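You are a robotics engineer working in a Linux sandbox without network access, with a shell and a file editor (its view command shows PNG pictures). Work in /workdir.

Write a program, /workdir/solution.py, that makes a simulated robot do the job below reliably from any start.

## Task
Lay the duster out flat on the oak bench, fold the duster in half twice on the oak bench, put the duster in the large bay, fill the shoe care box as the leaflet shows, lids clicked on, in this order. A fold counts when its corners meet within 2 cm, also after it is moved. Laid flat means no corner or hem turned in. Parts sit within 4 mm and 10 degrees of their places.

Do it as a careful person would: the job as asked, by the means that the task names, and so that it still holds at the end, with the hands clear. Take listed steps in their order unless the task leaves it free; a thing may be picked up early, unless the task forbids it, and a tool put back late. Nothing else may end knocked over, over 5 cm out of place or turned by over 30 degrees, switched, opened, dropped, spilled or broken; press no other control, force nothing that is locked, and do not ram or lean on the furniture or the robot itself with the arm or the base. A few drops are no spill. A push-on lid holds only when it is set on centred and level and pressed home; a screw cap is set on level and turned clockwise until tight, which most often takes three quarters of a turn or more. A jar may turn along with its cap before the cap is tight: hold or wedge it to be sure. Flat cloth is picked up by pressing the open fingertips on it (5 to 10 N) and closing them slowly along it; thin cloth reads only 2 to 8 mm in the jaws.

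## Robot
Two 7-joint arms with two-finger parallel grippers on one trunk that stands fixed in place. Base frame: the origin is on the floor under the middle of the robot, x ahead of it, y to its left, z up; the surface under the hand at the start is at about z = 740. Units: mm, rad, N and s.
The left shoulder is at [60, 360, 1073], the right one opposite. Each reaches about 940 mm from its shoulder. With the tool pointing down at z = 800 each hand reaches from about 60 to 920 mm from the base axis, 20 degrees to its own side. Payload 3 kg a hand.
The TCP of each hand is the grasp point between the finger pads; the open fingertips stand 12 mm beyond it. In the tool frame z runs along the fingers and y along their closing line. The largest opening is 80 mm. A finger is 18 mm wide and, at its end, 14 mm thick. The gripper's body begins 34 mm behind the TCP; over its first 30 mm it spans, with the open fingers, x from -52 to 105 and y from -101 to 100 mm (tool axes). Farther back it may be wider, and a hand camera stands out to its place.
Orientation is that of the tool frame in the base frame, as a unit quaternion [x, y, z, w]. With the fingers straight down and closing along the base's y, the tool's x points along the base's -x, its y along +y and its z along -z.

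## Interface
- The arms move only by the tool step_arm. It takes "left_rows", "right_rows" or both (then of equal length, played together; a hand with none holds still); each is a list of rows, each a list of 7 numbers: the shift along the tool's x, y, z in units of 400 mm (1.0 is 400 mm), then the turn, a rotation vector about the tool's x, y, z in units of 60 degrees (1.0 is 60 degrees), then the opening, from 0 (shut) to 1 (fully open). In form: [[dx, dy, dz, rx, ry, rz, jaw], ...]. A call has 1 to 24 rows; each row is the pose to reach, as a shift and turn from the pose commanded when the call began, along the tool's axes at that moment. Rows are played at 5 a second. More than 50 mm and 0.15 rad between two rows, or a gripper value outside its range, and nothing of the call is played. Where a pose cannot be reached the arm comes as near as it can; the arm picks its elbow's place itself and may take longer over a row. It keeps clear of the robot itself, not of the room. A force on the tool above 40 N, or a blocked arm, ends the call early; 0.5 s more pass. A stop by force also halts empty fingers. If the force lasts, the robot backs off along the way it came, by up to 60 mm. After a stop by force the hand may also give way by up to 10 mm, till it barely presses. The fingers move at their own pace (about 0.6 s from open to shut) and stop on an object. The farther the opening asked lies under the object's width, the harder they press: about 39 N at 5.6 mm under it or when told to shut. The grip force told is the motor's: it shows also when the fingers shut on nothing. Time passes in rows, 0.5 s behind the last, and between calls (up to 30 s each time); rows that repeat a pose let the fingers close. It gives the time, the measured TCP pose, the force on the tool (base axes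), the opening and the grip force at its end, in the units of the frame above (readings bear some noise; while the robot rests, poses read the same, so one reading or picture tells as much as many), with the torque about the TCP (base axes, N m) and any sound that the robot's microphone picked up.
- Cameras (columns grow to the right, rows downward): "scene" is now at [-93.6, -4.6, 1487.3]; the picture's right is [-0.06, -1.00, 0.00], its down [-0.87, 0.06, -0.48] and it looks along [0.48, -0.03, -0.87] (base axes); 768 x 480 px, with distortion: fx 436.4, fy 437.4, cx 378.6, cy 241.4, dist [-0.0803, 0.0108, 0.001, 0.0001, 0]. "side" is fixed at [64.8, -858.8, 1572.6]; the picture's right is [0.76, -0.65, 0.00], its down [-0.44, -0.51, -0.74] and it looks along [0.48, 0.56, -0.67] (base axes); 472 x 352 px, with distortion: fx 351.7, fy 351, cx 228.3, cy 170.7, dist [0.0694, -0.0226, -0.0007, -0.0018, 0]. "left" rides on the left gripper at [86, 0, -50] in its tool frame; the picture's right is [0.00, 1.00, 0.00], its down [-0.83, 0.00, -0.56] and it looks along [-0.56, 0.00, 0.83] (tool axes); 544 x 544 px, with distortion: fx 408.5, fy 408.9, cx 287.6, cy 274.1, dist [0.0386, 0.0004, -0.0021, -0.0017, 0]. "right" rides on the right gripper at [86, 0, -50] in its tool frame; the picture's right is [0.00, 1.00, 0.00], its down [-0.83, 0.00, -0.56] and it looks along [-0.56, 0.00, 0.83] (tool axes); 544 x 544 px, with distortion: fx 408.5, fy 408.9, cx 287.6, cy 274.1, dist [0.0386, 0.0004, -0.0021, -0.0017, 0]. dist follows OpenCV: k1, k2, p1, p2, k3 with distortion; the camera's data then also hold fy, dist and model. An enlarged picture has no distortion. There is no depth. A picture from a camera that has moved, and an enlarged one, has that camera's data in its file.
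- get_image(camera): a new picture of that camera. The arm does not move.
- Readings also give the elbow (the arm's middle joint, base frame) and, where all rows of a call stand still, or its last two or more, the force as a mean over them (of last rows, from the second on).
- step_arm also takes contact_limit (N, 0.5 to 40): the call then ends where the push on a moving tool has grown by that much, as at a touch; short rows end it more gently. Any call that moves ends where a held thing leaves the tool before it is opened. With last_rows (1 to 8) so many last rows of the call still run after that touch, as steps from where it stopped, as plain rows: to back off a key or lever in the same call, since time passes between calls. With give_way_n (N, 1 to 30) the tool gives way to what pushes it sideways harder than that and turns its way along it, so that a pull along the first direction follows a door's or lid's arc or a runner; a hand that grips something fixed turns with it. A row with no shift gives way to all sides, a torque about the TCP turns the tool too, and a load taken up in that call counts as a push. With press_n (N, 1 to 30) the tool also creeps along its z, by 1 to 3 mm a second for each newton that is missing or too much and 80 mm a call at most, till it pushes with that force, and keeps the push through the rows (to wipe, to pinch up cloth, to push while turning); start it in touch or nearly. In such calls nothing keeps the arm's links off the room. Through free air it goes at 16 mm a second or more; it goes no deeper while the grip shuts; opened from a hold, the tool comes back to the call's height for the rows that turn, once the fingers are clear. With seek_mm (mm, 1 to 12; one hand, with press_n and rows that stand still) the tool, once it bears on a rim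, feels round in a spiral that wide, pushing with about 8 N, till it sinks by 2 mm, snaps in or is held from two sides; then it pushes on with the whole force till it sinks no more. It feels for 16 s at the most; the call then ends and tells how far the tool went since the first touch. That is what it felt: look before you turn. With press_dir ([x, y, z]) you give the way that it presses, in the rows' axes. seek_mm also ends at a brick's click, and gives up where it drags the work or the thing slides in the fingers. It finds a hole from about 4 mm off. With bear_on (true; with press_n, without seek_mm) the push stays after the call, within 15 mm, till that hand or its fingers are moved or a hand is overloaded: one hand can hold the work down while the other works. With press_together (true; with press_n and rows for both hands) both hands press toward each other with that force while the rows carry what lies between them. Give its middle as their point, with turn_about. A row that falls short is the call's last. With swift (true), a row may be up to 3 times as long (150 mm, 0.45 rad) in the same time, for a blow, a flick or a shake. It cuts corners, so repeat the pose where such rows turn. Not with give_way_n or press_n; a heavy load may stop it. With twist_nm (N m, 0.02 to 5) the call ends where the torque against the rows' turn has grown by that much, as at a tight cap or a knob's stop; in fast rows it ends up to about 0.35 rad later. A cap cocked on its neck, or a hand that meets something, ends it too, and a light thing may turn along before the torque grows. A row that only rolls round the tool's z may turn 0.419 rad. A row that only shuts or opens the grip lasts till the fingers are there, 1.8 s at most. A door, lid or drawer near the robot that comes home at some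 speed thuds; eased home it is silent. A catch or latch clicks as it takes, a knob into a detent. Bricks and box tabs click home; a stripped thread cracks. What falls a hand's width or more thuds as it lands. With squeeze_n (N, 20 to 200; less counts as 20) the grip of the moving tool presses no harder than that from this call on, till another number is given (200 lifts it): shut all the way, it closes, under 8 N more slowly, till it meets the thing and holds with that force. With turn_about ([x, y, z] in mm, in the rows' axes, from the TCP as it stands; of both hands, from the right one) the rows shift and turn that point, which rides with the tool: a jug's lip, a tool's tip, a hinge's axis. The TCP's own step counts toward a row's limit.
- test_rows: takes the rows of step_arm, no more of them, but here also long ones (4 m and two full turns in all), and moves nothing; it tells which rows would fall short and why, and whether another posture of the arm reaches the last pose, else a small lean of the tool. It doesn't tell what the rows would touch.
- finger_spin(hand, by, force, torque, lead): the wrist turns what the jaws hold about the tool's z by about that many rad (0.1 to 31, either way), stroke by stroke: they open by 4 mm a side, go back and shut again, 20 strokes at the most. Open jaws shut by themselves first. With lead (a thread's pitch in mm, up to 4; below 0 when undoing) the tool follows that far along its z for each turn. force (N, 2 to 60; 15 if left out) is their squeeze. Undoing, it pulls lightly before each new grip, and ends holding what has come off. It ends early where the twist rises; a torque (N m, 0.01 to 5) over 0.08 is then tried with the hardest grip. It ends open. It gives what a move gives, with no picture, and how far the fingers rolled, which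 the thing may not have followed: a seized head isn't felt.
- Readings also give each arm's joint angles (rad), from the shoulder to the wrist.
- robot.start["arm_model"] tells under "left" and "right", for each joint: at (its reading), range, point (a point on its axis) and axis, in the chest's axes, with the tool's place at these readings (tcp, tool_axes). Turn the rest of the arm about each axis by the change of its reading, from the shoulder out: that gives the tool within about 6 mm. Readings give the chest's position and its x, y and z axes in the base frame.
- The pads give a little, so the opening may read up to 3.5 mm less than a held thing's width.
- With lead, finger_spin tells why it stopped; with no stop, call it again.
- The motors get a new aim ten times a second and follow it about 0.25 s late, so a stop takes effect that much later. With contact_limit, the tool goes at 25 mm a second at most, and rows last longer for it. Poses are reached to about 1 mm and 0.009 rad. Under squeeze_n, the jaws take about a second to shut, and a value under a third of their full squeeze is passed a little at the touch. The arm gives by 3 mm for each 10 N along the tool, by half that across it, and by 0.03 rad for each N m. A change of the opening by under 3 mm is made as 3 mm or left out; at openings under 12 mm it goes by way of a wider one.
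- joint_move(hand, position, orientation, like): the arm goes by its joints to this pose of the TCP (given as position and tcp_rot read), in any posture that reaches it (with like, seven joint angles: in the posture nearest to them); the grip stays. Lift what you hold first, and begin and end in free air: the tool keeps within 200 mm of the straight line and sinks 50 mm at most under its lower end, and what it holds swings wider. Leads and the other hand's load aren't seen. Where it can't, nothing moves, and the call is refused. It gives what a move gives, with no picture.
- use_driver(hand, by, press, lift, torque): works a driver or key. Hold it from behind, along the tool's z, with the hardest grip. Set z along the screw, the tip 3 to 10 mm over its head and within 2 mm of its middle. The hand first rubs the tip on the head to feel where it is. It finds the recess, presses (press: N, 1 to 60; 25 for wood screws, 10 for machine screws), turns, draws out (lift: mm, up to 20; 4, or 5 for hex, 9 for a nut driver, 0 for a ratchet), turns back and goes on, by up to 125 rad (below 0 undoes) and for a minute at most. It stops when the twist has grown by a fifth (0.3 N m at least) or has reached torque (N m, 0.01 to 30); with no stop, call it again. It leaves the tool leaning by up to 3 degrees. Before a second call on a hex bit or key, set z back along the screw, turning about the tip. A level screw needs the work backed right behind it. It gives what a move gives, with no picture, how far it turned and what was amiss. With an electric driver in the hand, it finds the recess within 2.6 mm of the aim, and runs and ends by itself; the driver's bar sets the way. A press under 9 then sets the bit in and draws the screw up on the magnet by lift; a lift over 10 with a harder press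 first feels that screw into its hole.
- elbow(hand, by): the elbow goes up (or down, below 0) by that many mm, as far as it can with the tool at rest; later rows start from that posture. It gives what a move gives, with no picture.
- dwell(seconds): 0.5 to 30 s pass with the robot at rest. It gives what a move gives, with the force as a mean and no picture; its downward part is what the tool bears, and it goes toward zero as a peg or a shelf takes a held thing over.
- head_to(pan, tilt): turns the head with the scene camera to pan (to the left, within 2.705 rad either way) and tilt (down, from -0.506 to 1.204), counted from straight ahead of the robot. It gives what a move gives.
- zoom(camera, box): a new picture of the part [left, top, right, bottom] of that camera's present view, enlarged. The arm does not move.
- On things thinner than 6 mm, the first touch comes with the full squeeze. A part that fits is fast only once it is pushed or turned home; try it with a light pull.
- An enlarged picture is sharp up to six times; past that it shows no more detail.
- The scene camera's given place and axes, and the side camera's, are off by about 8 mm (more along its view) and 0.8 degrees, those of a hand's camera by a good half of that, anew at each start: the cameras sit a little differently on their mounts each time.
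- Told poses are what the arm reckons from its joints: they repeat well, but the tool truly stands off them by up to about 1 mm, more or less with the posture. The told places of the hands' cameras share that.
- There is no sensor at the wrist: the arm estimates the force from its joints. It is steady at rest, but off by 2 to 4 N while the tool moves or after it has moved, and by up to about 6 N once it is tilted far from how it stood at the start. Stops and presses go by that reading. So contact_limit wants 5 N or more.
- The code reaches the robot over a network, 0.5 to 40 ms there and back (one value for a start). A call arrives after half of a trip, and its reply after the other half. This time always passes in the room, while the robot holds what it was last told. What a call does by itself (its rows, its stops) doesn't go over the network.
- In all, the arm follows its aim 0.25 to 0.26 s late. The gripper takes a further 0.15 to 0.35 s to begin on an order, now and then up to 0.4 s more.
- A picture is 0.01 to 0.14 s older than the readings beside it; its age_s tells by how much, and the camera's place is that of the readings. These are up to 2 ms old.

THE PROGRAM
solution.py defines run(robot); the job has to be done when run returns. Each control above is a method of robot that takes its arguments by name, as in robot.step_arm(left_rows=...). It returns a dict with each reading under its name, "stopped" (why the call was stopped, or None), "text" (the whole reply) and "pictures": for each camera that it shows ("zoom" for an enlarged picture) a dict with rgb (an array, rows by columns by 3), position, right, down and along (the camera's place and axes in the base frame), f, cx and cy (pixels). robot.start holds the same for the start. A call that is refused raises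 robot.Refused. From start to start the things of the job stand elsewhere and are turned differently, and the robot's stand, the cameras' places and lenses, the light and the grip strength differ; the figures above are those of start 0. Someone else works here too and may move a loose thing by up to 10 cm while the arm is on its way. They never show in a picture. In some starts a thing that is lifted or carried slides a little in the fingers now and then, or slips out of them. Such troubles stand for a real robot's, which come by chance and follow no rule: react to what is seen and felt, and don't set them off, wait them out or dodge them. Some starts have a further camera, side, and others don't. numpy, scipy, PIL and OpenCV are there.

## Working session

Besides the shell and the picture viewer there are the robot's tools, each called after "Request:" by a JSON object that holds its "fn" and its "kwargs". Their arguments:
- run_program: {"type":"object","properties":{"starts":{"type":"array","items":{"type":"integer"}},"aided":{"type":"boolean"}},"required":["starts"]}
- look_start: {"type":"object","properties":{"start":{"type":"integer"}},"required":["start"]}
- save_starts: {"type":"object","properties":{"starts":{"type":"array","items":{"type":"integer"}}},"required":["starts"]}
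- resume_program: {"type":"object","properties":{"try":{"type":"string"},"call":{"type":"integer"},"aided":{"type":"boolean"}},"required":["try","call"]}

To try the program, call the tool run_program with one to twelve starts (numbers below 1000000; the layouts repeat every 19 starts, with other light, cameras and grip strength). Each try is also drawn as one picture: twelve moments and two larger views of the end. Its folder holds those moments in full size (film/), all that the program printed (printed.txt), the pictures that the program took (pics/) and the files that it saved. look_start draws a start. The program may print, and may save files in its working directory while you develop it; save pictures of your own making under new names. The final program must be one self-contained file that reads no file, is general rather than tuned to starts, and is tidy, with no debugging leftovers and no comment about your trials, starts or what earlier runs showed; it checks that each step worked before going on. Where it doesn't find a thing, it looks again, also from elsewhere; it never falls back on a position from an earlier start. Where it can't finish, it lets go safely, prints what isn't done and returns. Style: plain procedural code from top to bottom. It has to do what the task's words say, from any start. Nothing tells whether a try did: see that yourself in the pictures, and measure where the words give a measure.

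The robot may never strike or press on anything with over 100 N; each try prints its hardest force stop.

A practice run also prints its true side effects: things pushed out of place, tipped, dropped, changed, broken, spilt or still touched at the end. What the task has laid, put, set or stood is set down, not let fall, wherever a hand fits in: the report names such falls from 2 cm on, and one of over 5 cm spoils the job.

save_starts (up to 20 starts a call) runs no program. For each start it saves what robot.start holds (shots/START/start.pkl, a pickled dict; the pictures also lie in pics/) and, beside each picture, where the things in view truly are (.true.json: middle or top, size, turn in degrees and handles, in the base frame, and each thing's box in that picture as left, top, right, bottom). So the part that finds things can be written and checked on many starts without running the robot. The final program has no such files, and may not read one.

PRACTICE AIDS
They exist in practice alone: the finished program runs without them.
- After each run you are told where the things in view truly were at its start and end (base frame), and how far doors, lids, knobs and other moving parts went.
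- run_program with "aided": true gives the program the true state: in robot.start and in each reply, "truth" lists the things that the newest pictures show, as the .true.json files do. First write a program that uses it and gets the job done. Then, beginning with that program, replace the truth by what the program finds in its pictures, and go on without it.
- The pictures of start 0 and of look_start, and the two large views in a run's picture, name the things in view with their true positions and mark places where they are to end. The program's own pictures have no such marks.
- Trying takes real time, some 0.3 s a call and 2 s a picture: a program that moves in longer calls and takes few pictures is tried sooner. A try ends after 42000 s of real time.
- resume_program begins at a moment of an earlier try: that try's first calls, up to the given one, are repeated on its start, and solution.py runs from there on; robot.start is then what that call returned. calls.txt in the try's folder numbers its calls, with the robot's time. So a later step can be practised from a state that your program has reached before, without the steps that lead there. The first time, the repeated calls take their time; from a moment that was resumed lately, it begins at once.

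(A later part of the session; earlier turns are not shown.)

```bash
cd /workdir && cat src/e_parts.py dev/hook.py dev/build.sh
```

```text
# ---------------------------------------------------------------- the parts

def obstacles(but):
    """Points on the tops of the tray's rim and of all parts but one."""
    points = [now.tray]
    for (kind, colour), pose in now.parts.items():
        if (kind, colour) != but:
            rim = frame(-60, 60, -19, 19, 0, 20) if kind == 'brush' else ring(PARTS[kind].width / 2 + 0.5, 0)
            points.append(placed(rim[:, :3], pose))
    return np.vstack(points)


def clearance(p, heading, jaw, points):
    """How far an upright gripper stays from points on the tops of things."""
    x, y, z = placed(points - p, [0, 0, 0, -heading]).T
    blocks = ((-9, 9, jaw / 2, jaw / 2 + 14, -12), (-11, 11, jaw / 2, jaw / 2 + 22, 10), (-105, 52, 0, 101, 34))
    return min(np.max([x0 - x, x - x1, y0 - abs(y), abs(y) - y1, z0 - z], axis=0).min() for x0, x1, y0, y1, z0 in blocks)


def measure(hand, kind, pose, reach, rise=0):
    """A part's pose in a new picture of a hand's camera, or None if it is not near the guess."""
    pic = picture(hand)
    pose = np.array(pose, float)
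    if kind == 'dauber':
        pose[3] = bearing(pose[:3] - pic['at'])
    found, score = fit(pic, PARTS[kind].edges, pose, (reach, reach, rise, 6 * (kind == 'brush')))
    note('measure', hand, kind, found, 'moved', found - pose, score, truth(kind, found))
    return found if score > 0.3 else None


def grip_point(kind, pose, shift=0.0):
    return pose[:3] + shift * unit(pose[3]) + (12 - PARTS[kind].depth) * UP


def pick(hand, name, heading=None, pitch=0.0):
    kind = name[0]
    part, pose, shift = PARTS[kind], now.parts[name], 0.0
    jaw = part.width + (12 if kind != 'dauber' else 16)
    if heading is None:
        points = obstacles(name)
        if kind == 'brush':
            options = [(wrap(pose[3] + h, 0), s) for h in (0, 180) for s in (0, -10, 10, -20, 20)]
        else:
            options = [(h, 0) for h in range(-75, 76, 5)]
        heading, shift = max(options, key=lambda o: min(clearance(grip_point(kind, pose, o[1]), o[0], jaw, points), 9)
                             - 0.01 * abs(o[0]) - 0.03 * abs(o[1]))
        note('heading', heading, shift, clearance(grip_point(kind, pose, shift), heading, jaw, points))
    turn = facing(heading, pitch)
    hover = grip_point(kind, pose, shift) + 85 * UP
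    travel({hand: [(at(position(hand), max(position(hand)[2], hover[2])), None, None), (hover, turn, jaw)]})
    pose = measure(hand, kind, pose, 10)
    if kind == 'brush':
        turn = facing(wrap(pose[3], heading, 180))
    p = grip_point(kind, pose, shift)
    move(hand, p + 25 * UP, turn)
    move(hand, p)
    settle(hand)
    set_jaws(hand, 0)
    note('gripped', hand, opening(hand), position(hand) - p, now.reading[hand + '_contact_force'])
    now.parts[name] = pose
    return pose[:3] - position(hand)


def fetch(name, relay):
    """The left hand brings a part from the tray to where the right hand reaches it."""
    kind = name[0]
    part = PARTS[kind]
    offset = pick('left', name)
    start, turn = position('left'), rotation('left')
    lift = {'tin': 30, 'lid': 25, 'brush': 25, 'dauber': 40}[kind] + 40
    top = at(relay, BENCH + part.height)
    go({'left': [(start + lift * UP, None, None), (at(top - offset, start[2] + lift), None, None), (top - offset + 12 * UP, None, None)]})
    note('carried', opening('left'))
    settle('left')
    move('left', top - offset - 0.3 * UP, step=5)
    set_jaws('left', part.width + 16)
    now.parts[name] = np.r_[top, now.parts[name][3]]
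    travel({'left': [(position('left') + 60 * UP, None, None), ([480, 330, BENCH + 170], facing(0), None)]})


def look_at_box():
    pic = picture('right')
    box, score = fit(pic, BOX, now.box, (3, 3, 0, 1.5))
    note('box', box, box - now.box, score)
    now.box = box
    return pic


def stow(name):
    kind, colour = name
    part = PARTS[kind]
    pitch = 35.0 if kind == 'dauber' else 0.0
    heading = {'brush': wrap(now.parts[name][3], 90, 180), 'dauber': 30}.get(kind, now.box[3] + 36)
    offset = rotation('right').inv().apply(0 * UP)
    offset = pick('right', name, heading, pitch)
    offset = rotation('right').inv().apply(offset)
    measure('right', kind, now.parts[name], 3, 3)
    if kind == 'brush':
        heading = now.box[3] + 90
    turn = facing(heading, pitch)
    local = {'tin': now.wells.get(colour), 'lid': now.wells.get(colour), 'brush': TROUGH, 'dauber': now.holes.get(colour)}[kind]
    height = {'tin': 29, 'lid': 31, 'brush': 45, 'dauber': 98}[kind]
    top = at(placed(local, now.box)[0], BENCH + height)
    p = top - turn.apply(offset)
    over = at(p, BENCH + 36 + 12 + part.height - turn.apply(offset)[2]) + 25 * UP
    go({'right': [(at(position('right'), over[2]), None, None), (over, turn, None)]})
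    held = np.r_[position('right') + rotation('right').apply(offset), heading]
    measure('right', kind, held, 3, 3)
    sink = {'tin': 8, 'lid': 8, 'brush': 14, 'dauber': 28}[kind]
    move('right', p + (sink + 5) * UP)
    settle('right')
    move('right', p - 1.0 * UP, step=3, contact_limit=7)
    note('lowered', position('right') - p, now.reading['right_contact_force'])
    if position('right')[2] - p[2] > 3.5 and kind != 'lid':
        play({'right': [(position('right'), rotation('right'), 0)] * 3}, press_n=9, seek_mm=4,
             press_dir=rotation('right').inv().apply(-UP).tolist())
        note('sought', position('right') - p, now.reading['right_contact_force'])
        move('right', at(position('right'), p[2] - 1), step=3, contact_limit=7)
        note('lowered', position('right') - p, now.reading['right_contact_force'])
    if kind == 'lid':
        play({'right': [(position('right'), rotation('right'), 0)] * 6}, press_n=30)
        note('pressed', position('right') - p, now.reading['right_contact_force'])
    set_jaws('right', part.width + (5 if kind in ('tin', 'lid') else 10))
    move('right', position('right') + 30 * UP)
    travel({'right': [(at(placed([80, 0, 0], now.box)[0], BENCH + 150 + 40 * (kind == 'dauber')), facing(now.box[3] + 20), 80)]})
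    look_at_box()
    now.parts[name] = np.r_[top, heading]
    measure('right', kind, now.parts[name], 4, 5)


import os, re, sys, time, json, pickle, traceback
_log = open('log.txt', 'w')
_t0 = time.time()
NAME = {'tin': 'polish tin', 'lid': 'polish lid', 'brush': 'shining brush', 'dauber': 'polish dauber'}
def _fmt(x):
    if isinstance(x, np.ndarray): x = x.tolist()
    if isinstance(x, (float, np.floating)): return ('%.2f' if abs(x) < 1 else '%.1f') % x
    if isinstance(x, (list, tuple)): return '[' + ','.join(_fmt(v) for v in x) + ']'
    return str(x)
def note(*a):
    _log.write('%d|%.0f ' % (_dev.calls, _dev.time) + ' '.join(_fmt(x) for x in a) + '\n'); _log.flush()
_dev = SimpleNamespace(calls=0, time=0, truth=[], pics=0)
def startno():
    m = re.search(r'start(\d+)', os.getcwd())
    return int(m.group(1)) if m else int(os.environ.get('MOCK', 0))
def true_things(name): return [x for x in _dev.truth if x['name'] == NAME.get(name, name)]
def truth(kind, near):
    t = true_things(kind)
    if not t: return ''
    t = min(t, key=lambda x: apart(x['centre'], near))
    return 'true-est ' + _fmt([t['centre'][0] - near[0], t['centre'][1] - near[1], t['foot_top_z'][1] - near[2]]) + ' tilt %s' % t['tilt']
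class _Wrap:
    def __init__(s, robot): s._r = robot; s.start = robot.start; s.Refused = robot.Refused
    def __getattr__(s, name):
        def call(**kw):
            r = getattr(s._r, name)(**kw); _dev.calls += 1; _dev.time = r.get('time', _dev.time)
            if r.get('pictures'):
                _dev.pics += 1
                t = r.get('truth'); _dev.truth = (t['things'] if isinstance(t, dict) else t) or []
            elif name != 'test_rows':
                extra = [l for l in r['text'].split('\n') if l and not l.startswith(('left_', 'right_', 'time', 'chest', 'head', 'left joints', 'right joints', 'stops so far')) and 'as much as was asked' not in l]
                if extra: note('  TEXT', ' / '.join(e[:230] for e in extra))
            return r
        return call
def _save():
    pickle.dump({k: v for k, v in vars(now).items() if k not in ('robot', 'view')}, open('state_%03d.pkl' % _dev.calls, 'wb'))
def _begin(robot):
    now.robot, now.reading = robot, robot.start
    now.aim = {hand: (position(hand), rotation(hand), 80) for hand in HANDS}
    now.mount = {camera: np.zeros(6) for camera in ('left', 'right', 'scene')}
_run = globals().get('run')
def print(*a): note('PRINT', *a)
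def run(robot):
    try: (globals().get('main') or _run)(_Wrap(robot))
    except Exception:
        note(traceback.format_exc())
    note('END real', time.time() - _t0)
#!/bin/bash
# usage: dev/build.sh [extra experiment file]
cd /workdir; cat src/[a-z]_*.py dev/hook.py $@ > solution.py; python3 -m py_compile solution.py && echo built
```

```bash
cd /workdir && cat dev/xc.py dev/xs.py
```

```text
def start_here(robot):
    _begin(robot)
    for hand in HANDS:
        r = robot.start
        now.aim[hand] = (position(hand), rotation(hand), 0 if r[hand + '_gripper_force'] > 10 else min(80, r[hand + '_opening']))
def keep(name, pic):
    d = {k: v for k, v in pic.items() if isinstance(k, str)}; d['truth'] = _dev.truth
    pickle.dump(d, open(f'my_{name}.pkl', 'wb')); cv2.imwrite(f'my_{name}.png', pic['rgb'][:, :, ::-1])
def corners(name=None, radius=200):
    if not hasattr(now, 'view'):
        now.view = picture('scene'); d = true_things('duster')
        now.focus = d[0]['centre'] if d else [500, 0, 740]
    if name: keep(name, close_up(now.focus, radius))
    d = true_things('duster') if name else []
    for cam in ('scene', 'side', 'left', 'right'):
        if d: break
        try: picture(cam)
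        except Exception: continue
        d = true_things('duster')
    c = np.array(d[0]['own_corners']); now.focus = d[0]['centre']
    note('CLOTH', name, c.astype(int), d[0]['lies_open'], d[0]['top_z'])
    return c
def both(f, hands=HANDS, **kw): return go({h: f(h) for h in hands}, **kw)
def still(n, hands=HANDS, jaw=None, **kw):
    return play({h: [(position(h), rotation(h), now.aim[h][2] if jaw is None else jaw)] * n for h in hands}, **kw)
def status(tag, hands=HANDS):
    for h in hands: note(tag, h, position(h), 'F', now.reading[h + '_contact_force'], 'open', opening(h), now.reading[h + '_gripper_force'])
LAY = []
for B, bx, by, byaw, tr in [((645,-62),550,-412,-96,377),((745,-162),608,-490,-82,352),((745,38),679,-268,-98,355),((745,-62),629,-370,-105,354),((695,-12),599,-350,-97,331),((695,38),602,-311,-97,344),((645,-12),535,-346,-121,357),((645,-62),522,-345,-117,367),((645,-62),505,-391,-102,358),((695,38),609,-296,-121,366),((695,38),615,-304,-112,353),((645,-112),534,-382,-117,355),((645,-162),515,-475,-115,351),((695,-62),607,-409,-86,343),((645,-62),560,-389,-91,361),((795,-12),664,-274,-112,365),((645,-62),519,-372,-97,347),((695,-12),593,-347,-99,340),((695,38),563,-268,-100,375)]:
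    a = np.radians(byaw + 90)
    LAY.append((B[0], B[1], by + 160 * abs(np.sin(a)) + 105 * np.cos(a), B[1] + tr - 120, bx, by, byaw))
def order(c):
    """near-left, far-left, far-right, near-right"""
    m = c.mean(0); return [int(np.argmax((c - m) @ unit(a))) for a in (135, 45, -45, -135)]
def flat(v): v = at(v, 0); return v / np.linalg.norm(v)
def pinch(where, hands, w=40., z=756, c=None, press=7):
    hands = list(hands)
    for k in range(3):
        c = corners() if k or c is None else c
        t = {h: where(c, h, 3 * k) for h in hands}
        go({h: [(at(p, 815), R, w), (at(p, z), R, w)] for h, (p, R) in t.items()})
        play({h: [(position(h), rotation(h), w)] * 3 + [(position(h), rotation(h), 0)] for h in t}, press_n=press, squeeze_n=60)
        status('pinch%d' % k, t)
        hands = [h for h in t if not 0.6 < opening(h) < 14]
        if not hands: return
        play({h: [(position(h) + dz * UP, rotation(h), w) for dz in (3, 3, 3, 30, 60)] for h in hands})
    raise Stuck('no pinch')
def release(hands, u, wipe, z, w=36):
    play({h: [(position(h), rotation(h), w)] * 2 + [(at(position(h) + u * wipe * j / 5, z), rotation(h), w) for j in (1, 2, 3, 4, 5) if wipe]
          + [(at(position(h) + u * wipe, z + dz), rotation(h), w) for dz in (20, 60, 100)] for h in hands})
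def back(p, turn): return Rot.from_rotvec([0, np.arcsin(np.clip((380 - p[0]) / 210, 0, 0.65)), 0]) * turn
def lay(yaw, span, zr=762):
    cy, edge, xf = now.cy, now.edge, now.xf
    up = {h: position(h) + 120 * UP for h in HANDS}; x0 = edge + 130
    both(lambda h: [(up[h], None, None), ([x0, cy + SIDE[h] * (span / 2 - 35), 1095], facing(yaw[h]), None), ([x0, cy + SIDE[h] * (span / 2 - 20), 1095], None, None)], step=38)
    both(lambda h: [([x0, cy + SIDE[h] * (span / 2 + 18), 1095], None, None)], step=10, contact_limit=7)
    hw = (position('left')[1] - position('right')[1]) / 2 - 3
    note('span', span, 2 * hw + 6, [opening(h) for h in HANDS], [now.reading[h + '_contact_force'] for h in HANDS])
    way = [(edge - 25, 1095), (edge - 25, 985), (edge + 30, 900), (edge + 110, 830), (xf - 60, 795), (xf, zr)]
    both(lambda h: [(p, back(p, facing(yaw[h])), None) for x, z in way for p in [[x, cy + SIDE[h] * hw, z]]], step=32)
    status('laid'); release(HANDS, unit(0), 0, zr)
def arc(T, R, peak=105., z1=763., n=16):
    paths = {h: [] for h in T}
    for h in T:
        for t in np.linspace(0, 1, n + 1)[1:]:
            p = position(h) + (T[h] - position(h)) * t; p[2] = 755 + (z1 - 755) * t + peak * max(0, np.sin(np.pi * t)) ** 0.9
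            paths[h].append((p, R[h], 0))
    play(paths); note('folded', [opening(h) for h in T])
def clear(hands=HANDS):
    both(lambda h: [(p, leaned(h, p, rotation(h)), None) for p in [[now.xf - 100, now.cy + SIDE[h] * 340, 960]]], hands)
def layout(robot):
    start_here(robot)
    Bx, By, yb, yt, bx, by, byaw = LAY[startno() % 19]
    now.cy = float(np.clip(globals().get("CY", 40), yb + 165, yt - 180)) if yt - yb > 345 else yt - 177
    now.edge, now.xf, now.box = Bx - 395, Bx - 90, np.array([bx, by, BENCH, byaw + 90.])
def spread(robot):
    layout(robot); _dev.truth = robot.start['truth']['things'] if isinstance(robot.start['truth'], dict) else robot.start['truth']
    c = np.array(true_things('duster')[0]['own_corners'])
    now.reading = robot.head_to(pan=0.0, tilt=0.9); park(*HANDS); corners()
    move('left', at(c[0], 900), facing(-127))
    pinch(lambda c, h, e: (c[0] - (11 + e) * unit(-37), facing(-127)), ['left'], w=40, c=c)
    go({'left': [(position('left') + 70 * UP, None, None), (at(c[3] + [130, 170, 0], 850), facing(-70), None)]}, step=35)
    c = corners('a'); move('right', at(c[3], 900), facing(8))
    pinch(lambda c, h, e: (c[3] - (11 + e) * unit(-82), facing(8)), ['right'], c=c)
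    lay({'left': -45, 'right': 45}, 255); clear()
    now.focus = [now.xf - 130, now.cy, 740]
    return corners('b', 230)
def relay(c, d):
    k = order(c); I = {'left': k[1], 'right': k[2]}
    def where(c, h, e):
        s = flat(c[I['left']] - c[I['right']]); u = unit(bearing(s) - 90)
        return c[I[h]] - (11 + e) * u - SIDE[h] * d * s, facing(-90 * SIDE[h])
    both(lambda h: [(at(where(c, h, 0)[0], 880), facing(-90 * SIDE[h]), None)])
    pinch(where, HANDS, c=c)
    lay({'left': -90, 'right': 90}, 295 - 2 * d); clear()
    return corners('c', 230)
def spreads(c): 
    p = [(i, j) for i in range(4) for j in range(i)]
    return 'xy %.0f 3d %.0f' % (max(apart(c[i], c[j]) for i, j in p), max(np.linalg.norm(c[i] - c[j]) for i, j in p))
def trial(ways):
    rows = {}
    for h, way in ways.items():
        back = rotation(h).inv(); rows[h + '_rows'] = []
        p0, v0 = position(h), split(h, rotation(h))
        for p, turn in way:
            p, v = np.array(p, float), split(h, turn)
            for t in (1 / 3, 2 / 3, 1):
                rows[h + '_rows'].append([*(back.apply(p0 + (p - p0) * t - position(h)) / 400).tolist(), *((back * joined(v0 + (v - v0) * t)).as_rotvec() / np.radians(60)).tolist(), 0.5])
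            p0, v0 = p, v
    return now.robot.test_rows(**rows)['text']
def pair(c, phi, half, z, lean=0):
    return {h: (at(c, z) + SIDE[h] * half * unit(phi), facing(phi + 90 + 90 * SIDE[h], lean)) for h in HANDS}
def zipped(*poses): return {h: [p[h] for p in poses] for h in HANDS}
def code(t): return '.' if 'every row is in reach' in t else 'M' if 'other arm' in t else 'r'
def push_pinch(hand, p, R, u, w, z, n=6, lead=1, press=7):
    """closes with the inner finger (on the side of u) standing still"""
    go({hand: [(at(p, 815), R, w), (at(p, z), R, w)]})
    q = position(hand)
    play({hand: [(q, R, w)] * 3 + [(q + u * w / 2 * np.clip((j - lead) / n, 0, 1), R, w * max(0, 1 - j / n)) for j in range(1, n + lead + 1)]}, press_n=press, squeeze_n=60)
    status('pushpinch', [hand])
DRAPE = [(215, 902), (178, 874), (135, 850), (80, 815), (30, 782), (0, 764)]
def drape(end, phi, v, lean):
    half = apart(position('left'), position('right')) / 2
    up = {h: (at(position(h), 925), rotation(h)) for h in HANDS}; mid = (position('left') + position('right')) / 2
    phi0 = bearing(position('left') - position('right'))
    poses = [up] + [pair(mid + (end - DRAPE[0][0] * v - mid) * t, phi0 + (phi - phi0) * t, half, 925, lean * t) for t in ((.25, .5, .75, 1) if abs(phi - phi0) > 20 else (1,))]
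    go({h: [(*p[h], None) for p in poses] for h in HANDS}, step=35)
    yield
    go({h: [(*pair(end - d * v, phi, half, z, lean)[h], None) for d, z in DRAPE] for h in HANDS}, step=22)
    status('draped'); release(HANDS, v, 0, 764, 30)
    yield
def rolled(R, u, deg):
    """lowers the finger on the side of u"""
    return Rot.from_rotvec(np.cross(UP, u) * np.radians(deg)) * R
def creep_pinch(t, u, w, z, press=7, step=5.):
    """t: hand -> (p, R); u points outward; the inner finger stands still"""
    go({h: [(at(p, 815), R, w), (at(p, z), R, w)] for h, (p, R) in t.items()})
    paths = {}
    for h, (p, R) in t.items():
        q = position(h); path = [(q, R, w)] * 3; n = min(9, int(round((w - 12) / step)))
        for j in np.linspace(w, 12, n + 1)[1:]:
            path += [(path[-1][0], R, j), (q - u * (w - j) / 2, R, j)]
        paths[h] = path + [(path[-1][0], R, 0)]
    if not play(paths, press_n=press, squeeze_n=60): still(2, list(t), jaw=0, squeeze_n=60)
    status('creep', t)
def iron(hands, u, z):
    q = {h: position(h) for h in hands}
    go({h: [(at(q[h] + 4 * u, z + 24), None, 0), (at(q[h] + 2 * u, z + 14), None, 0)] for h in hands})
    go({h: [(at(q[h] - 7 * u, z), None, 0)] for h in hands}, step=4)
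    still(3, hands, press_n=7); status('ironed', hands)
    go({h: [(position(h) + 60 * UP, None, 40)] for h in hands})
LAYIT = [(0, 1030), (60, 1000), (130, 945), (200, 890), (245, 865)]
def sfold(end, phi, I, J, tag, lean=0, short=4, z1=761):
    half = apart(position('left'), position('right')) / 2 - 1; u = unit(phi - 90); s = unit(phi)
    mid = (position('left') + position('right')) / 2; phi0 = bearing(position('left') - position('right'))
    top = end + 45 * u
    def P(c, ph, z, l):
        return {h: (p, back(p, R) if abs(ph - 90) < 20 else R) for h, (p, R) in pair(c, ph, half, z, l).items()}
    poses = [P(mid, phi0, 830, 0), P(mid - [70, 0, 0], phi0, 950, 0), P(mid - [70, 0, 0], phi0, 1045, 0)]; mid = mid - [70, 0, 0]
    poses += [P(mid + (top - mid) * t, phi0 + (phi - phi0) * t, 1045, lean * t) for t in ((.25, .5, .75, 1) if abs(phi - phi0) > 20 else (1,))]
    ok = go({h: [(*p[h], None) for p in poses] for h in HANDS}, step=35); still(3)
    c = corners(tag + 'h', 230); note('hang', ok, [opening(h) for h in HANDS])
    ok = go({h: [(*P(top - d * u, phi, z, lean)[h], None) for d, z in LAYIT + [(190, 862), (140, 848)]] for h in HANDS}, step=25)
    c = corners(tag + 'l', 230); keep(tag + 'L', picture('left')); keep(tag + 'R', picture('right'))
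    free = {h: c[J[h]].mean(0) for h in J}; held = {h: c[I[h]].mean(0) - position(h) for h in I}
    note('free', ok, {h: (c[J[h]] - end).round().tolist() for h in J}, 'held', {h: _fmt(held[h]) for h in I})
    goal = {h: free[h] - (held[h] @ s) * s - short * u for h in J}
    if len(J) == 2: m = (goal['left'] + goal['right']) / 2; phi2 = wrap(bearing(goal['left'] - goal['right']), phi)
    else: h, = J; m = goal[h] - SIDE[h] * half * s; phi2 = phi
    mid = (position('left') + position('right')) / 2; D = apart(m, mid)
    poses = [P(mid + (m - mid) * t, phi + (phi2 - phi) * t, z1 + (848 - z1) * np.sin(np.pi / 2 * (1 - t)) ** 0.9, lean) for t in np.linspace(0, 1, 9)[1:]]
    go({h: [(*p[h], 0) for p in poses] for h in HANDS}); status('down')
    play({h: [(position(h), rotation(h), 36)] * 2 + [(position(h) + dz * UP, rotation(h), 36) for dz in (15, 30)] for h in HANDS})
    return u
def lay1(hl):
    lay({'left': hl, 'right': 45}, 255)
def spread2(robot, hl):
    layout(robot); _dev.truth = robot.start['truth']['things'] if isinstance(robot.start['truth'], dict) else robot.start['truth']
    c = np.array(true_things('duster')[0]['own_corners'])
    now.reading = robot.head_to(pan=0.0, tilt=0.9); park(*HANDS); corners()
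    move('left', at(c[0], 900), facing(-127))
    pinch(lambda c, h, e: (c[0] - (11 + e) * unit(-37), facing(-127)), ['left'], w=40, c=c)
    go({'left': [(position('left') + 70 * UP, None, None), (at(c[3] + [130, 170, 0], 850), facing(-70), None)]}, step=35)
    c = corners(); move('right', at(c[3], 900), facing(8))
    pinch(lambda c, h, e: (c[3] - (11 + e) * unit(-82), facing(8)), ['right'], c=c)
    lay1(hl); clear()
    now.focus = [now.xf - 130, now.cy, 740]
    return corners('b', 230)
def carry(kind, c, u1, K=None, w=46, roll=3, off=0):
    """packet: second spine near, open side towards u1"""
    q = np.array(true_things('duster')[0]['corners']); k = order(q); hand = 'right'; bay = placed(BAY, now.box)[0]; mid = q.mean(0)
    a = bearing(q[k[0]] - q[k[3]]) - 90; sg = np.sign(u1[1])
    if kind == 'spine': m, out, reach, inset, w, roll = (q[k[0]] + q[k[3]]) / 2 + off * unit(a - 90), a + 180, 75, w / 2 - 9, w, roll
    if kind == 'centre': m, out, reach, inset, w, roll = q[k[3] if sg > 0 else k[0]], a + 180 + 45 * sg, 106, 20, 54, 3
    if kind == 'corners': m, out, reach, inset, w, roll = c.mean(0), a + 45 * sg, 106, 17, 60, 4
    u = unit(out); R = facing(wrap(out + 90, 50, 180))
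    goal = now.box[3] - (90 if kind == 'spine' else 135); v = unit(goal); turn = wrap(goal - out)
    h0 = min((out + 90 + 180 * j for j in range(-3, 3)), key=lambda x: max(abs(x - 40), abs(x + turn - 40))); R = facing(h0); R2 = facing(h0 + turn)
    note('carry', kind, out, h0, h0 + turn)
    move(hand, at(m, 880), R); creep_pinch({hand: (m - inset * u, rolled(R, u, roll))}, u, w, 763)
    c1 = corners('j', 160); note('DRAG', (c1 - c)[K].round().astype(int)); keep('j1', picture(hand))
    L = 2 * reach; end = bay + (reach - 15) * v + off * unit(goal + 90); hi = 790 + L - 20
    go({hand: [(at(position(hand) - 30 * u, 830), R, None), (at(position(hand) - 50 * u, hi), None, None)]}, step=25); corners('k', 160)
    go({hand: [(at(end - (L + 10) * v, hi), R2, None)] + [(at(end - f * L * v, 769 + g * (hi - 769)), None, None) for f, g in ((.67, .8), (.37, .53), (.13, .24), (0, 0))]}, step=25)
    status('set', [hand]); release([hand], v, 0, 769, 30); now.focus = bay
    go({hand: [(at(bay, 930), facing(now.box[3]), 80)]}); keep('m1', picture(hand)); park(hand); c = corners('m', 160)
    note('END', kind, spreads(c), rel(placed(c, [0, 0, 0, out - goal]), K), placed(np.array(true_things('duster')[0]['corners']) - bay, [0, 0, 0, -now.box[3]]).astype(int))
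def tidy():
    for h in HANDS:
        j = now.reading[h + '_joint angles']
        if abs(j[2]) > 0.6:
            note('joints', h, j)
            try: now.reading = now.robot.joint_move(hand=h, position=position(h).tolist(), orientation=rotation(h).as_quat().tolist(), like=[0, 0, 0, 2.2, 0, 1, 0])
            except Exception as e: note('refused', e)
            note('joints2', h, now.reading[h + '_joint angles'])
def away():
    both(lambda h: [(at(position(h), max(900, position(h)[2])), None, None), ([now.xf - 100, now.cy + SIDE[h] * 340, 960], facing(0), None)]); tidy()
def press_on(spots, z, jaw=0):
    go({h: [(at(p, z + 28), None, jaw), (at(p, z + 16), None, jaw)] for h, p in spots.items()})
    go({h: [(at(p, z), None, jaw)] for h, p in spots.items()}, step=8)
    still(3, list(spots), press_n=7); status('pressed', spots)
    go({h: [(position(h) + 50 * UP, None, None)] for h in spots})
def flap(c, short=27):
    k = order(c); far, near = ('right', 'left') if now.cy < 0 else ('left', 'right'); S = {far: 1, near: -1}
    I = {far: k[1], near: k[0]}; J = {far: k[2], near: k[3]}
    s = flat(c[k[1]] - c[k[0]]); u = unit(bearing(s) - 90); R = {h: facing(bearing(s)) for h in HANDS}
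    where = lambda c, h, e: (c[I[h]] + (11 + e) * u - 14 * S[h] * s, R[h])
    both(lambda h: [(at(where(c, h, 0)[0], 880), R[h], 40)])
    for h in HANDS: keep('c' + h[0], picture(h))
    pinch(where, HANDS, c=c); c = corners('d', 230)
    s = flat(c[k[2]] - c[k[3]]); u = unit(bearing(s) - 90); half = apart(position('left'), position('right')) / 2; m = (c[k[2]] + c[k[3]]) / 2
    arc({h: m - short * u + half * S[h] * s for h in HANDS}, {h: facing(bearing(s)) for h in HANDS}, z1=761)
    release(HANDS, u, 50, 759)
    return [I[far], J[far], I[near], J[near]], far, near
def rel(c, K): return (c[K[:3]] - c[K[3]]).round().astype(int)
def second(c, K, d=14, roll=2, short=8, w=44):
    held, free = K[:2], K[2:]; D = 'right'
    u = flat(c[K[1]] - c[K[3]]); s = unit(bearing(u) + 90); R = {h: facing(bearing(u) - 90 * SIDE[h]) for h in HANDS}
    t = {h: (c[held].mean(0) - 12 * u + (d if h == D else 130) * s, rolled(R[h], u, roll)) for h in HANDS}
    both(lambda h: [(at(t[h][0], 880), R[h], w)])
    for h in HANDS: keep('f' + h[0], picture(h))
    creep_pinch(t, u, w, 758)
    c1 = corners('g', 200); note('DRAG', (c1 - c)[K].round().astype(int))
    sfold(at([now.xf - 25, now.cy], 0), 90, {D: held}, {D: free}, 'h', z1=764, short=short)
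def variant():
    f = '/workdir/dev/queue.json'; q = json.load(open(f)); json.dump(q[1:], open(f, 'w')); return q[0]
def finish(hands):
    for _ in range(1):
        if all(now.reading[h + '_gripper_force'] > 25 for h in hands): break
        still(2, hands, jaw=0, squeeze_n=60)
    status('shut', hands)
def carry2(c, K, side, how, lift, w=46, inset=14, roll=3, off=0, zend=769):
    q = np.array(true_things('duster')[0]['corners']); k = order(q); q = q[k]; hand = 'right'; bay = placed(BAY, now.box)[0]; mid = q.mean(0)
    a = bearing(q[0] - q[3]) - 90
    out = a + {'A': 180, 'B': 90, 'C': 0, 'D': -90, 'AB': 135, 'CD': -45}[side]; u = unit(out); t = unit(out + 90); diag = len(side) == 2
    reach = max((p - mid) @ u for p in (c if side in ('C', 'D', 'CD') else q))
    m = mid + reach * u + (((c.mean(0) if side == 'CD' else q[0]) - mid) @ t if diag else off) * t
    goal = now.box[3] - (135 if diag else 90); v = unit(goal); turn = wrap(goal - out)
    h0 = min((out + 90 + 180 * j for j in range(-3, 3)), key=lambda x: max(abs(x - 40), abs(x + turn - 40))); R = facing(h0); R2 = facing(h0 + turn)
    move(hand, at(m, 880), R); p = m - inset * u
    if how == 'creep': creep_pinch({hand: (p, rolled(R, u, roll))}, u, w, 763)
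    else:
        go({hand: [(at(p, 815), rolled(R, u, roll), w), (at(p, 763), None, w)]})
        play({hand: [(position(hand), rotation(hand), w)] * 3 + [(position(hand), rotation(hand), 0)]}, press_n=7, squeeze_n=60)
    finish([hand]); c1 = corners('j', 160); note('DRAG', (c1 - c)[K].round().astype(int)); keep('j1', picture(hand))
    end = bay + ((position(hand) - mid) @ u + 10) * v + ((position(hand) - mid) @ t) * unit(goal + 90); L = 2 * reach; hi = 740 + lift
    go({hand: [(at(position(hand) - 0.2 * min(lift, 200) * u, hi), R, None)]}, step=25); corners('k', 160)
    go({hand: [(at(end - (L + 50) * v, hi), R2, None), (at(end - L * v, hi), None, None)] + [(at(end - f * L * v, zend + g * (hi - zend)), None, None) for f, g in ((.67, .85),)]}, step=25)
    corners('l', 180)
    go({hand: [(at(end - f * L * v, zend + g * (hi - zend)), None, None) for f, g in ((.37, .6), (.13, .27), (0, 0))]}, step=25)
    now.focus = bay; c2 = corners(); note('HELD', rel(placed(c2, [0, 0, 0, out - goal]), K))
    release([hand], v, 0, zend, 30)
    go({hand: [(at(bay, 930), facing(now.box[3]), 80)]}); keep('m1', picture(hand)); park(hand); c2 = corners('m', 160)
    note('END', side, spreads(c2), rel(placed(c2, [0, 0, 0, out - goal]), K), 'change', rel(placed(c2, [0, 0, 0, out - goal]), K) - rel(c, K))

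def square(c):
    """ideal corners from the two near ones"""
    k = order(c); q = c[k].copy(); s = unit(bearing(q[0] - q[3]) - 90); q[1] = q[0] + 293 * s; q[2] = q[3] + 293 * s
    return k, q, s
def first(c, kind, short, dx, stretch):
    k, q, s = square(c); u = unit(bearing(s) - 90); far, near = ('right', 'left') if now.cy < 0 else ('left', 'right'); S = {far: 1, near: -1}
    note('square', (c[k] - q).round().astype(int)[1:3])
    lean = 8; i0, i1, j0, j1 = (0, 1, 3, 2) if kind == 'F' else (3, 2, 0, 1); inward = u if kind == 'F' else -u
    R = {h: facing(bearing(s) + (180 if h == far and 0 else 0)) for h in HANDS}; I = {far: k[i1], near: k[i0]}
    where = lambda c, h, e: (c[I[h]] + (11 + e) * inward - 14 * S[h] * s, R[h])
    both(lambda h: [(at(where(c, h, 0)[0], 880), R[h], 40)]); pinch(where, HANDS, c=c); c = corners('d', 230)
    half = apart(position('left'), position('right')) / 2 + stretch
    def goal(c):
        t = flat(c[k[j0]] - (position(near) if 0 else c[k[j0]] - s))
        return c[k[j0]] + (146.5 + dx) * s
    if kind == 'F':
        m = goal(c); T = {h: m - (short + (4 if h == far else 0)) * u + half * S[h] * s for h in HANDS}
        arc(T, R, z1=761); release(HANDS, u, 50, 759)
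    else:
        mid = (position('left') + position('right')) / 2; top = at([mid[0], now.cy - 110], 0); s = unit(0); u = unit(-90); R = {h: facing(0) for h in HANDS}
        P = lambda c, z, s=s: {h: (at(c + half * S[h] * s, z), facing(bearing(s)), None) for h in HANDS}
        poses = [P(mid, 830), P(mid - 70 * u, 950), P(top, 1045)]
        go({h: [p[h] for p in poses] for h in HANDS}, step=35); still(2)
        poses = [P(top - d * u, z) for d, z in LAYIT + [(190, 862), (140, 848)]]
        go({h: [p[h] for p in poses] for h in HANDS}, step=25); c = corners('dl', 230)
        s = flat(c[k[j1]] - c[k[j0]]); m = goal(c) - short * u; mid = (position('left') + position('right')) / 2
        poses = [P(mid + (m - mid) * t, 761 + 87 * np.sin(np.pi / 2 * (1 - t)) ** 0.9, s) for t in np.linspace(0, 1, 9)[1:]]
        go({h: [p[h] for p in poses] for h in HANDS})
        play({h: [(position(h), rotation(h), 36)] * 2 + [(position(h) + dz * UP, rotation(h), 36) for dz in (15, 30)] for h in HANDS})
        press_on({h: position(h) + 2 * u for h in HANDS}, 757)
    return [k[i1], k[j1], k[i0], k[j0]]
```

```bash
cd /workdir && cat dev/xt.py dev/xu.py dev/x13.py; cat dev/off.py tmp/t3.py
```

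```text
def creep(t, u, w, z, press=7, step=5., ratio=0.5, last=12):
    go({h: [(at(p, 815), R, w), (at(p, z), R, w)] for h, (p, R) in t.items()})
    q = {h: position(h) for h in t}; jaws = list(np.linspace(w, last, min(9, int(round((w - last) / step))) + 1)); lead = 3
    for attempt in range(4):
        paths = {}
        for h, (p, R) in t.items():
            z0 = position(h)[2]; path = [(position(h), R, jaws[0])] * lead
            for j in jaws[1:]: path += [(path[-1][0], R, j), (at(q[h] - u * (w - j) * ratio, z0), R, j)]
            paths[h] = path + [(path[-1][0], R, 0)] * 2
        if play(paths, press_n=press, squeeze_n=60): break
        done = max(0, (int(re.search(r'row (\d+)', now.reading['text']).group(1)) - lead + 1) // 2) if re.search(r'row (\d+)', now.reading['text']) else 0
        jaws = jaws[min(done, len(jaws) - 1):]; lead = 1
    status('creep', t)
def first2(c, sg, short=24, dx=2, stretch=3, ideal=True):
    """sg = 1 lifts the left hem, -1 the right one"""
    k, q, s = square(c); u = sg * unit(bearing(s) - 90); far, near = ('right', 'left') if now.cy < 0 else ('left', 'right'); S = {far: 1, near: -1}
    note('square', (c[k] - q).round().astype(int)[1:3])
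    i0, i1, j0, j1 = (0, 1, 3, 2) if sg > 0 else (3, 2, 0, 1)
    R = {h: facing(bearing(s)) for h in HANDS}; I = {far: i1, near: i0}; Q = q if ideal else c[k]
    where = lambda c, h, e: (Q[I[h]] + (11 + e) * u - 14 * S[h] * s, R[h])
    both(lambda h: [(at(where(c, h, 0)[0], 880), R[h], 40)]); pinch(where, HANDS, c=c); c = corners('d', 230)
    half = apart(position('left'), position('right')) / 2 + stretch; s = flat(c[k[j1]] - c[k[j0]]); u = sg * unit(bearing(s) - 90)
    m = c[k[j0]] + (146.5 + dx) * s; T = {h: m - short * u + half * S[h] * s for h in HANDS}
    arc(T, {h: facing(bearing(s)) for h in HANDS}, z1=761); release(HANDS, u, 50, 759)
    return [k[i1], k[j1], k[i0], k[j0]]
def second2(c, K, D, d=12, w=44, ratio=0.5, short=15, lean=5):
    held, free = K[:2], K[2:]
    u = flat(c[K[1]] - c[K[3]]); s = -SIDE[D] * unit(bearing(u) + 90); R = {h: facing(bearing(u) - 90 * SIDE[h], lean) for h in HANDS}
    t = {h: (c[held].mean(0) - (w / 2 - 10) * u + (d if h == D else d + 116 - (lean - 5) * 2) * s, rolled(R[h], u, 2)) for h in HANDS}
    both(lambda h: [(at(t[h][0], 880), R[h], w)])
    for h in HANDS: keep('f' + h[0], picture(h))
    creep(t, u, w, 758, ratio=ratio); c1 = corners('g', 200); note('DRAG', (c1 - c)[K].round().astype(int))
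    sfold(at([now.xf - 25, now.cy], 0), 90, {D: held}, {D: free}, 'h', z1=764, short=short, lean=lean)
    c = corners(); note('ERR2', spreads(c), rel(c, K), 'tcp', position(D) - c[K[3]]); keep('h2', picture(D)); q = {h: position(h) for h in HANDS}
    press_on({h: q[h] + 7 * unit(0) for h in HANDS}, 760); c = corners(); note('ERR2', spreads(c), rel(c, K)); keep('h3', picture(D))
def packet(c):
    """middle, bearing of the side of the second spine, for a packet that lies square to the robot"""
    q = np.array(true_things('duster')[0]['corners']); k = order(q); q = q[k]
    return q.mean(0), bearing(q[0] - q[3]) + 90
def slide(mid, goal, turn, hand='right', press=6, z=765):
    h0 = 25 - turn / 2
    go({hand: [(at(mid, 850), facing(h0), 80), (at(mid, z), None, 80)]}); p = position(hand)
    n = int(max(abs(turn) / 6, apart(mid, goal) / 18)) + 1; n = min(n, 20)
    play({hand: [(p, facing(h0), 80)] * 3 + [(p + at(goal - mid, 0) * t, facing(h0 + turn * min(1, t / 0.85)), 80) for t in np.arange(1, n + 1) / n]}, press_n=press)
    status('slid', [hand]); move(hand, position(hand) + 70 * UP)
def carry3(c, K, sg, kind, lift, w=46, inset=14, roll=3, zend=769):
    """sg: side on which the first spine lies"""
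    hand = 'right'; mid, a = packet(c); yaw = now.box[3]; B = lambda x, y: placed([x, y, 0], now.box)[0]; r0 = rel(placed(c, [0, 0, 0, 180 - a]), K)
    if kind == 'A': goal, a2, off, reach = B(-62, 205), yaw - 90, 0, 74
    else: a2 = yaw - 70 + 45 * sg * (1 if kind == 'centre' else -1); off = -45 * sg * (1 if kind == 'centre' else -1); goal = B(-120, 130) - 105 * unit(yaw - 70); reach = 103
    turn = wrap(a2 - a, 90); slide(mid, goal, turn); park(hand); now.focus = goal; c1 = corners('s', 160)
    q = np.array(true_things('duster')[0]['corners']); mid = q.mean(0); a3 = wrap(bearing(q[1] - q[0]), a2, 90)
    note('SLID', at(mid - goal, 0), a3 - a2, 'change', rel(placed(c1, [0, 0, 0, 180 - a3]), K) - r0)
    out = a3 + off; u = unit(out); reach = max((p - mid) @ u for p in q) - (3 if off else 0); R = facing(wrap(out + 90, 20, 180))
    move(hand, at(mid + reach * u, 880), R); creep({hand: (mid + (reach - inset) * u, rolled(R, u, roll))}, u, w, 763)
    c2 = corners('j', 160); note('DRAG', (c2 - c1)[K].round().astype(int)); hi = 740 + lift; p = position(hand); r = (p - mid) @ u + 10
    if kind == 'A':
        end = B(-62, -r); v = unit(yaw - 90); h = lambda o: facing(wrap(o + 90, 20, 180))
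        go({hand: [(at(p + 10 * v, 790), h(yaw - 90), None), (at(B(-62, 105), hi), None, None), (at(B(-62, 50), hi), None, None)]}, step=22); corners('l', 180)
        go({hand: [(at(B(-62, 5), 0.6 * hi + 0.4 * zend), None, None), (at(end - 20 * v, 0.27 * hi + 0.73 * zend), None, None), (at(end, zend), None, None)]}, step=22)
    else:
        v = unit(yaw - 45); end = B(-62, 0) + r * v; h = lambda o: facing(wrap(o + 90, 20, 180))
        go({hand: [(at(p + 10 * u, 790), R, None), (at(B(-108, 98), hi), None, None), (at(B(-85, 35), hi), h(yaw - 62), None)]}, step=22); corners('l', 180)
        go({hand: [(at(B(-58, -12), 0.7 * hi + 0.3 * zend), h(yaw - 50), None), (at(end - 30 * unit(yaw - 35), 0.3 * hi + 0.7 * zend), h(yaw - 42), None), (at(end, zend), None, None)]}, step=22)
    bay = B(-62, 0); now.focus = bay; note('held', opening(hand)); release([hand], v, 0, zend, 30)
    go({hand: [(at(bay, 930), facing(yaw), 80)]}); keep('m1', picture(hand)); park(hand); c2 = corners('m', 160)
    a4 = yaw - 90 if kind == 'A' else yaw - 45 - off; r1 = rel(placed(c2, [0, 0, 0, 180 - a4]), K)
    note('END', kind, lift, spreads(c2), r1, 'change', r1 - r0, 'at', placed(np.array(true_things('duster')[0]['corners']) - bay, [0, 0, 0, -yaw])[:, :2].astype(int))
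CY = -60
def iron3(q, inward, outward):
    h = 'right'; u = unit(-42); ridge = q + 14 * u
    go({h: [(at(ridge + 4 * u, 790), None, 0), (at(ridge + 4 * u, 768), None, 0)]})
    go({h: [(at(ridge + (4 - inward) * u, 754), None, 0)]}, step=4); p = position(h)
    play({h: [(p, rotation(h), 0)] * 3 + [(p + outward * t * u, rotation(h), 0) for t in (.25, .5, .75, 1, 1) if outward]}, press_n=6)
    move(h, position(h) + 70 * UP)
def spread3(robot, inward, outward):
    layout(robot); _dev.truth = robot.start['truth']['things'] if isinstance(robot.start['truth'], dict) else robot.start['truth']
    c = np.array(true_things('duster')[0]['own_corners'])
    now.reading = robot.head_to(pan=0.0, tilt=0.9); park(*HANDS); corners()
    move('left', at(c[0], 900), facing(-127))
    pinch(lambda c, h, e: (c[0] - (11 + e) * unit(-37), facing(-127)), ['left'], w=40, c=c)
    go({'left': [(position('left') + 70 * UP, None, None), (at(c[3] + [130, 170, 0], 850), facing(-70), None)]}, step=35)
    c = corners(); move('right', at(c[3], 900), facing(8))
    pinch(lambda c, h, e: (c[3] - (11 + e) * unit(-82), facing(8)), ['right'], c=c)
    lay1(68); q = position('right'); now.focus = [now.xf - 130, now.cy, 740]
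    def err(tag):
        c = corners(); k, Q, s = square(c); note('IRON', tag, (c[k] - Q).round().astype(int)[1:3], true_things('duster')[0]['top_z'], c[k[2]] - q)
    err('before'); iron3(q, inward, outward); clear(); c = corners('b', 230); err('after')
    return c
def spread4(robot, out, hang, inset=11, side=14, w=40):
    layout(robot); _dev.truth = robot.start['truth']['things'] if isinstance(robot.start['truth'], dict) else robot.start['truth']
    c = np.array(true_things('duster')[0]['own_corners'])
    now.reading = robot.head_to(pan=0.0, tilt=0.9); park(*HANDS); corners()
    move('left', at(c[0], 900), facing(-127))
    pinch(lambda c, h, e: (c[0] - (11 + e) * unit(-37), facing(-127)), ['left'], w=40, c=c)
    go({'left': [(position('left') + 70 * UP, None, None), (at(c[3] + [130, 170, 0], 850), facing(-70), None)]}, step=35)
    c0 = c; c = corners('a', 130); note('MOVED', c[3] - c0[3]); move('right', at(c[3], 900), facing(out + 90)); keep('a2', picture('right'))
    other = unit(-164 - out) if out != -82 else 0
    pinch(lambda c, h, e: (c[3] - (inset + e) * unit(out) - side * other, facing(out + 90)), ['right'], c=c, w=w)
    lay({'left': 68, 'right': hang}, 255); now.focus = [now.xf - 130, now.cy, 740]
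def ironerr(tag, q):
    c = corners(); k, Q, s = square(c); note('IRON', tag, (c[k] - Q).round().astype(int)[1:3], true_things('duster')[0]['top_z'], true_things('duster')[0]['lies_open'], (c[k[2]] - q)[:2]); return c
def carry4(c, K, how='across', lift=75, w=46, inset=14, roll=3, zend=769, off=0, press=7, sym=False, ratio=0.5, zp=763, flip=0, pics=True):
    hand = 'right'; yaw = now.box[3]; B = lambda x, y: placed([x, y, 0], now.box)[0]
    q = np.array(true_things('duster')[0]['corners']); mid = q.mean(0); out = wrap(bearing(q[1] - q[0]), yaw - 90, 90); u = unit(out); t = unit(out + 90)
    r0 = rel(placed(c, [0, 0, 0, 180 - out]), K); reach = max((p - mid) @ u for p in q); m = mid + (reach - inset) * u + off * t
    H = (lambda o: facing(o + 90)) if how == 'across' else (lambda o: facing(o + 180)); R = H(out)
    move(hand, at(m, 880), R); keep('j0', picture(hand))
    if not press:
        Rr = rolled(R, u, roll); go({hand: [(at(m, 815), Rr, w), (at(m, zp), None, w)]}); q0 = position(hand)
        path = [(q0, Rr, w)]
        if not sym:
            for j in np.linspace(w, 12, int(round((w - 12) / 5)) + 1)[1:]: path += [(path[-1][0], Rr, j), (q0 - u * (w - j) * ratio, Rr, j)]
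        play({hand: path + [(path[-1][0], Rr, 0)] * 2}, squeeze_n=60); status('pinched', [hand])
    elif how == 'across' and not sym: creep({hand: (m, rolled(R, u, roll))}, u, w, zp, press=press, ratio=ratio)
    else:
        Rr = rolled(R, u, roll)
        go({hand: [(at(m, 815), Rr, w), (at(m, zp), None, w)]})
        if not play({hand: [(position(hand), Rr, w)] * 3 + [(position(hand), Rr, 0)] * 2}, press_n=press, squeeze_n=60): still(2, [hand], jaw=0, squeeze_n=60)
        status('pinched', [hand])
    c2 = corners('j', 110); note('DRAG', (c2 - c)[K].round().astype(int)); keep('j1', picture(hand)); hi = 740 + lift; p = position(hand); r = (p - mid) @ u + 10
    o = (p - mid) @ t; end = B(-62 + o, -r); v = unit(yaw - 90)
    go({hand: [(at(p + 10 * v, 790), H(yaw - 90), None), (at(B(-62 + o, 105), hi), None, None)] if lift < 160 else [(at(p - 20 * v, 800), None, None), (at(p - 80 * v, hi), None, None), (at(B(-62 + o, 130), hi), H(yaw - 90), None)]}, step=22); c2 = corners('k', 130); note('LIFTED', opening(hand), rel(placed(c2, [0, 0, 0, 270 - yaw]), K) - r0); keep('k1', picture(hand))
    go({hand: [(at(B(-62 + o, 50), hi), None, None), (at(B(-62 + o, 5), 0.6 * hi + 0.4 * zend), None, None), (at(end - 20 * v, 0.27 * hi + 0.73 * zend), None, None), (at(end, zend), None, None)]}, step=22)
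    bay = B(-62, 0); now.focus = bay; c2 = corners(); note('HELD', opening(hand), rel(placed(c2, [0, 0, 0, 270 - yaw]), K) - r0); release([hand], v, 0, zend, 30)
    go({hand: [(at(bay, 930), facing(yaw), 80)]}); keep('m1', picture(hand)); c2 = corners(); r1 = rel(placed(c2, [0, 0, 0, 270 - yaw]), K)
    note('END', how, lift, spreads(c2), r1, 'change', r1 - r0, 'at', placed(np.array(true_things('duster')[0]['corners']) - bay, [0, 0, 0, -yaw])[:, :2].astype(int))
STARTS = [0, 2, 3, 6, 9, 12, 13, 15]
CY = 40
def iron4(hang=65, inward=10):
    q = at(position('right'), 0); u = unit(hang - 90); ridge = q + 8 * u
    go({'right': [(at(ridge + 3 * u, 790), None, 0), (at(ridge + 3 * u, 770), None, 0)]})
    go({'right': [(at(ridge + (3 - 0.6 * inward) * u, 764), None, 0), (at(ridge + (3 - inward) * u, 754), None, 0)]}, step=4); still(3, ['right'], press_n=6)
    move('right', at(q, 850), jaw=60); return q
def main(robot):
    V = STARTS.index(startno()); lift = (105, 125, 145, 125)[(V + V // 4) % 4]; d, lean = ((18, 10), (15, 8))[V % 2]
    note('VARIANT', 'd', d, 'lift', lift)
    spread4(robot, -37, 65); q = iron4(); clear(); c = corners('b', 230); ironerr('after', q); away()
    K = first2(c, 1, short=20, dx=3); away(); c = corners('f', 200); note('ERR1', c[K[0]] - c[K[1]], c[K[2]] - c[K[3]])
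    second2(c, K, 'right', d=d, ratio=0.55, lean=lean)
    away(); c = corners('i', 160); carry3(c, K, 1, 'A', lift)
import os, sys, glob, pickle, json, re, time
os.chdir('/workdir')
for _f in sorted(glob.glob('src/[a-e]_*.py')): exec(open(_f).read())
sys.path.insert(0,'dev'); from mont import mont
np.set_printoptions(precision=2, suppress=True, linewidth=200)
def note(*a, **k): pass
def load(f, mount=np.zeros(6)):
    if f.endswith('.pkl'): return aligned(pickle.load(open(f,'rb')), mount)
    f=glob.glob(f+'*.png')[0] if not f.endswith('.png') else f
    d=json.load(open(f[:-4]+'.json')); d['rgb']=cv2.imread(f)[:,:,::-1].copy()
    if os.path.exists(f[:-4]+'.true.json'): d['truth']=json.load(open(f[:-4]+'.true.json'))
    return aligned(d, mount)
def things(p,n): 
    t=p['truth']; t=t['things'] if isinstance(t,dict) else t
    return [x for x in t if x['name']==n]
def draw(pic, items, crop=None, k=2):
    im=cv2.resize(pic['rgb'][:,:,::-1],None,fx=k,fy=k,interpolation=cv2.INTER_CUBIC); al=[]
    for model,pose in items:
        uv=(project(pic,placed(model[:,:3],pose))+.5)*k-.5; al.append(uv)
        for u,v in uv: cv2.circle(im,(int(round(u*8)),int(round(v*8))),9,(0,255,0),-1,cv2.LINE_AA,3)
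    if crop:
        al=np.vstack(al); c=(al.min(0)+al.max(0))/2; s=int((al.max(0)-al.min(0)).max()+crop)
        im=cv2.getRectSubPix(im,(s,s),tuple(map(float,c)))
    return im
def radial(pic, pose, rs, blur=0.8):
    return np.array([np.sqrt(edge_strength(pic, ring(r,0,n=120), pose, blur)[0]).mean() for r in rs])
def peaks(xs, v): return [(round(float(xs[i]),2), round(float(v[i]),2)) for i in range(1,len(v)-1) if v[i]>v[i-1] and v[i]>=v[i+1] and v[i]>0.15]
NAME={'tin':'polish tin','lid':'polish lid','brush':'shining brush','dauber':'polish dauber'}
exec(open('/workdir/dev/off.py').read())
def show(p, c, R=150, k=1.5, z=2):
    P=plane(c[0]-R,c[0]+R,c[1]-R,c[1]+R,BENCH+z,1/k); im=sample(p['rgb'],project(p,P))[::-1,::-1,::-1].copy()
    f=lambda q:(int((c[1]+R-q[1])*k),int((c[0]+R-q[0])*k))
    rim=outline(p,c,R,z)
    if rim is not None:
        for q in rim[::2]: cv2.circle(im,f(q),0,(255,0,0),-1)
        for t in tips(rim):
            for h,col in zip(t.hems,((0,255,0),(0,0,255))): cv2.line(im,f(t.at),f(t.at+25*unit(h)),col,1)
            cv2.putText(im,'%d %.1f'%(t.angle,t.flaw),f(t.at),0,0.45,(255,255,255),1,cv2.LINE_AA)
    d=things(p,'duster')
    if d:
        for q in d[0]['own_corners']: cv2.circle(im,f(q),3,(255,255,0),-1)
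    return im
if __name__=='__main__':
    ims=[]
    for k in (0,5,11,15):
        p=load(f'shots/{k}/pics/000_scene'); ims.append(show(p,things(p,'duster')[0]['centre'],150,1.3))
    for f in sorted(glob.glob('runs/037_*/my_a.pkl'))+sorted(glob.glob('runs/037_*/my_a2.pkl'))[:4]:
        p=load(f); ims.append(show(p,things(p,'duster')[0]['centre'],150,1.3))
    mont('tmp/m.png',ims,4,390)
```

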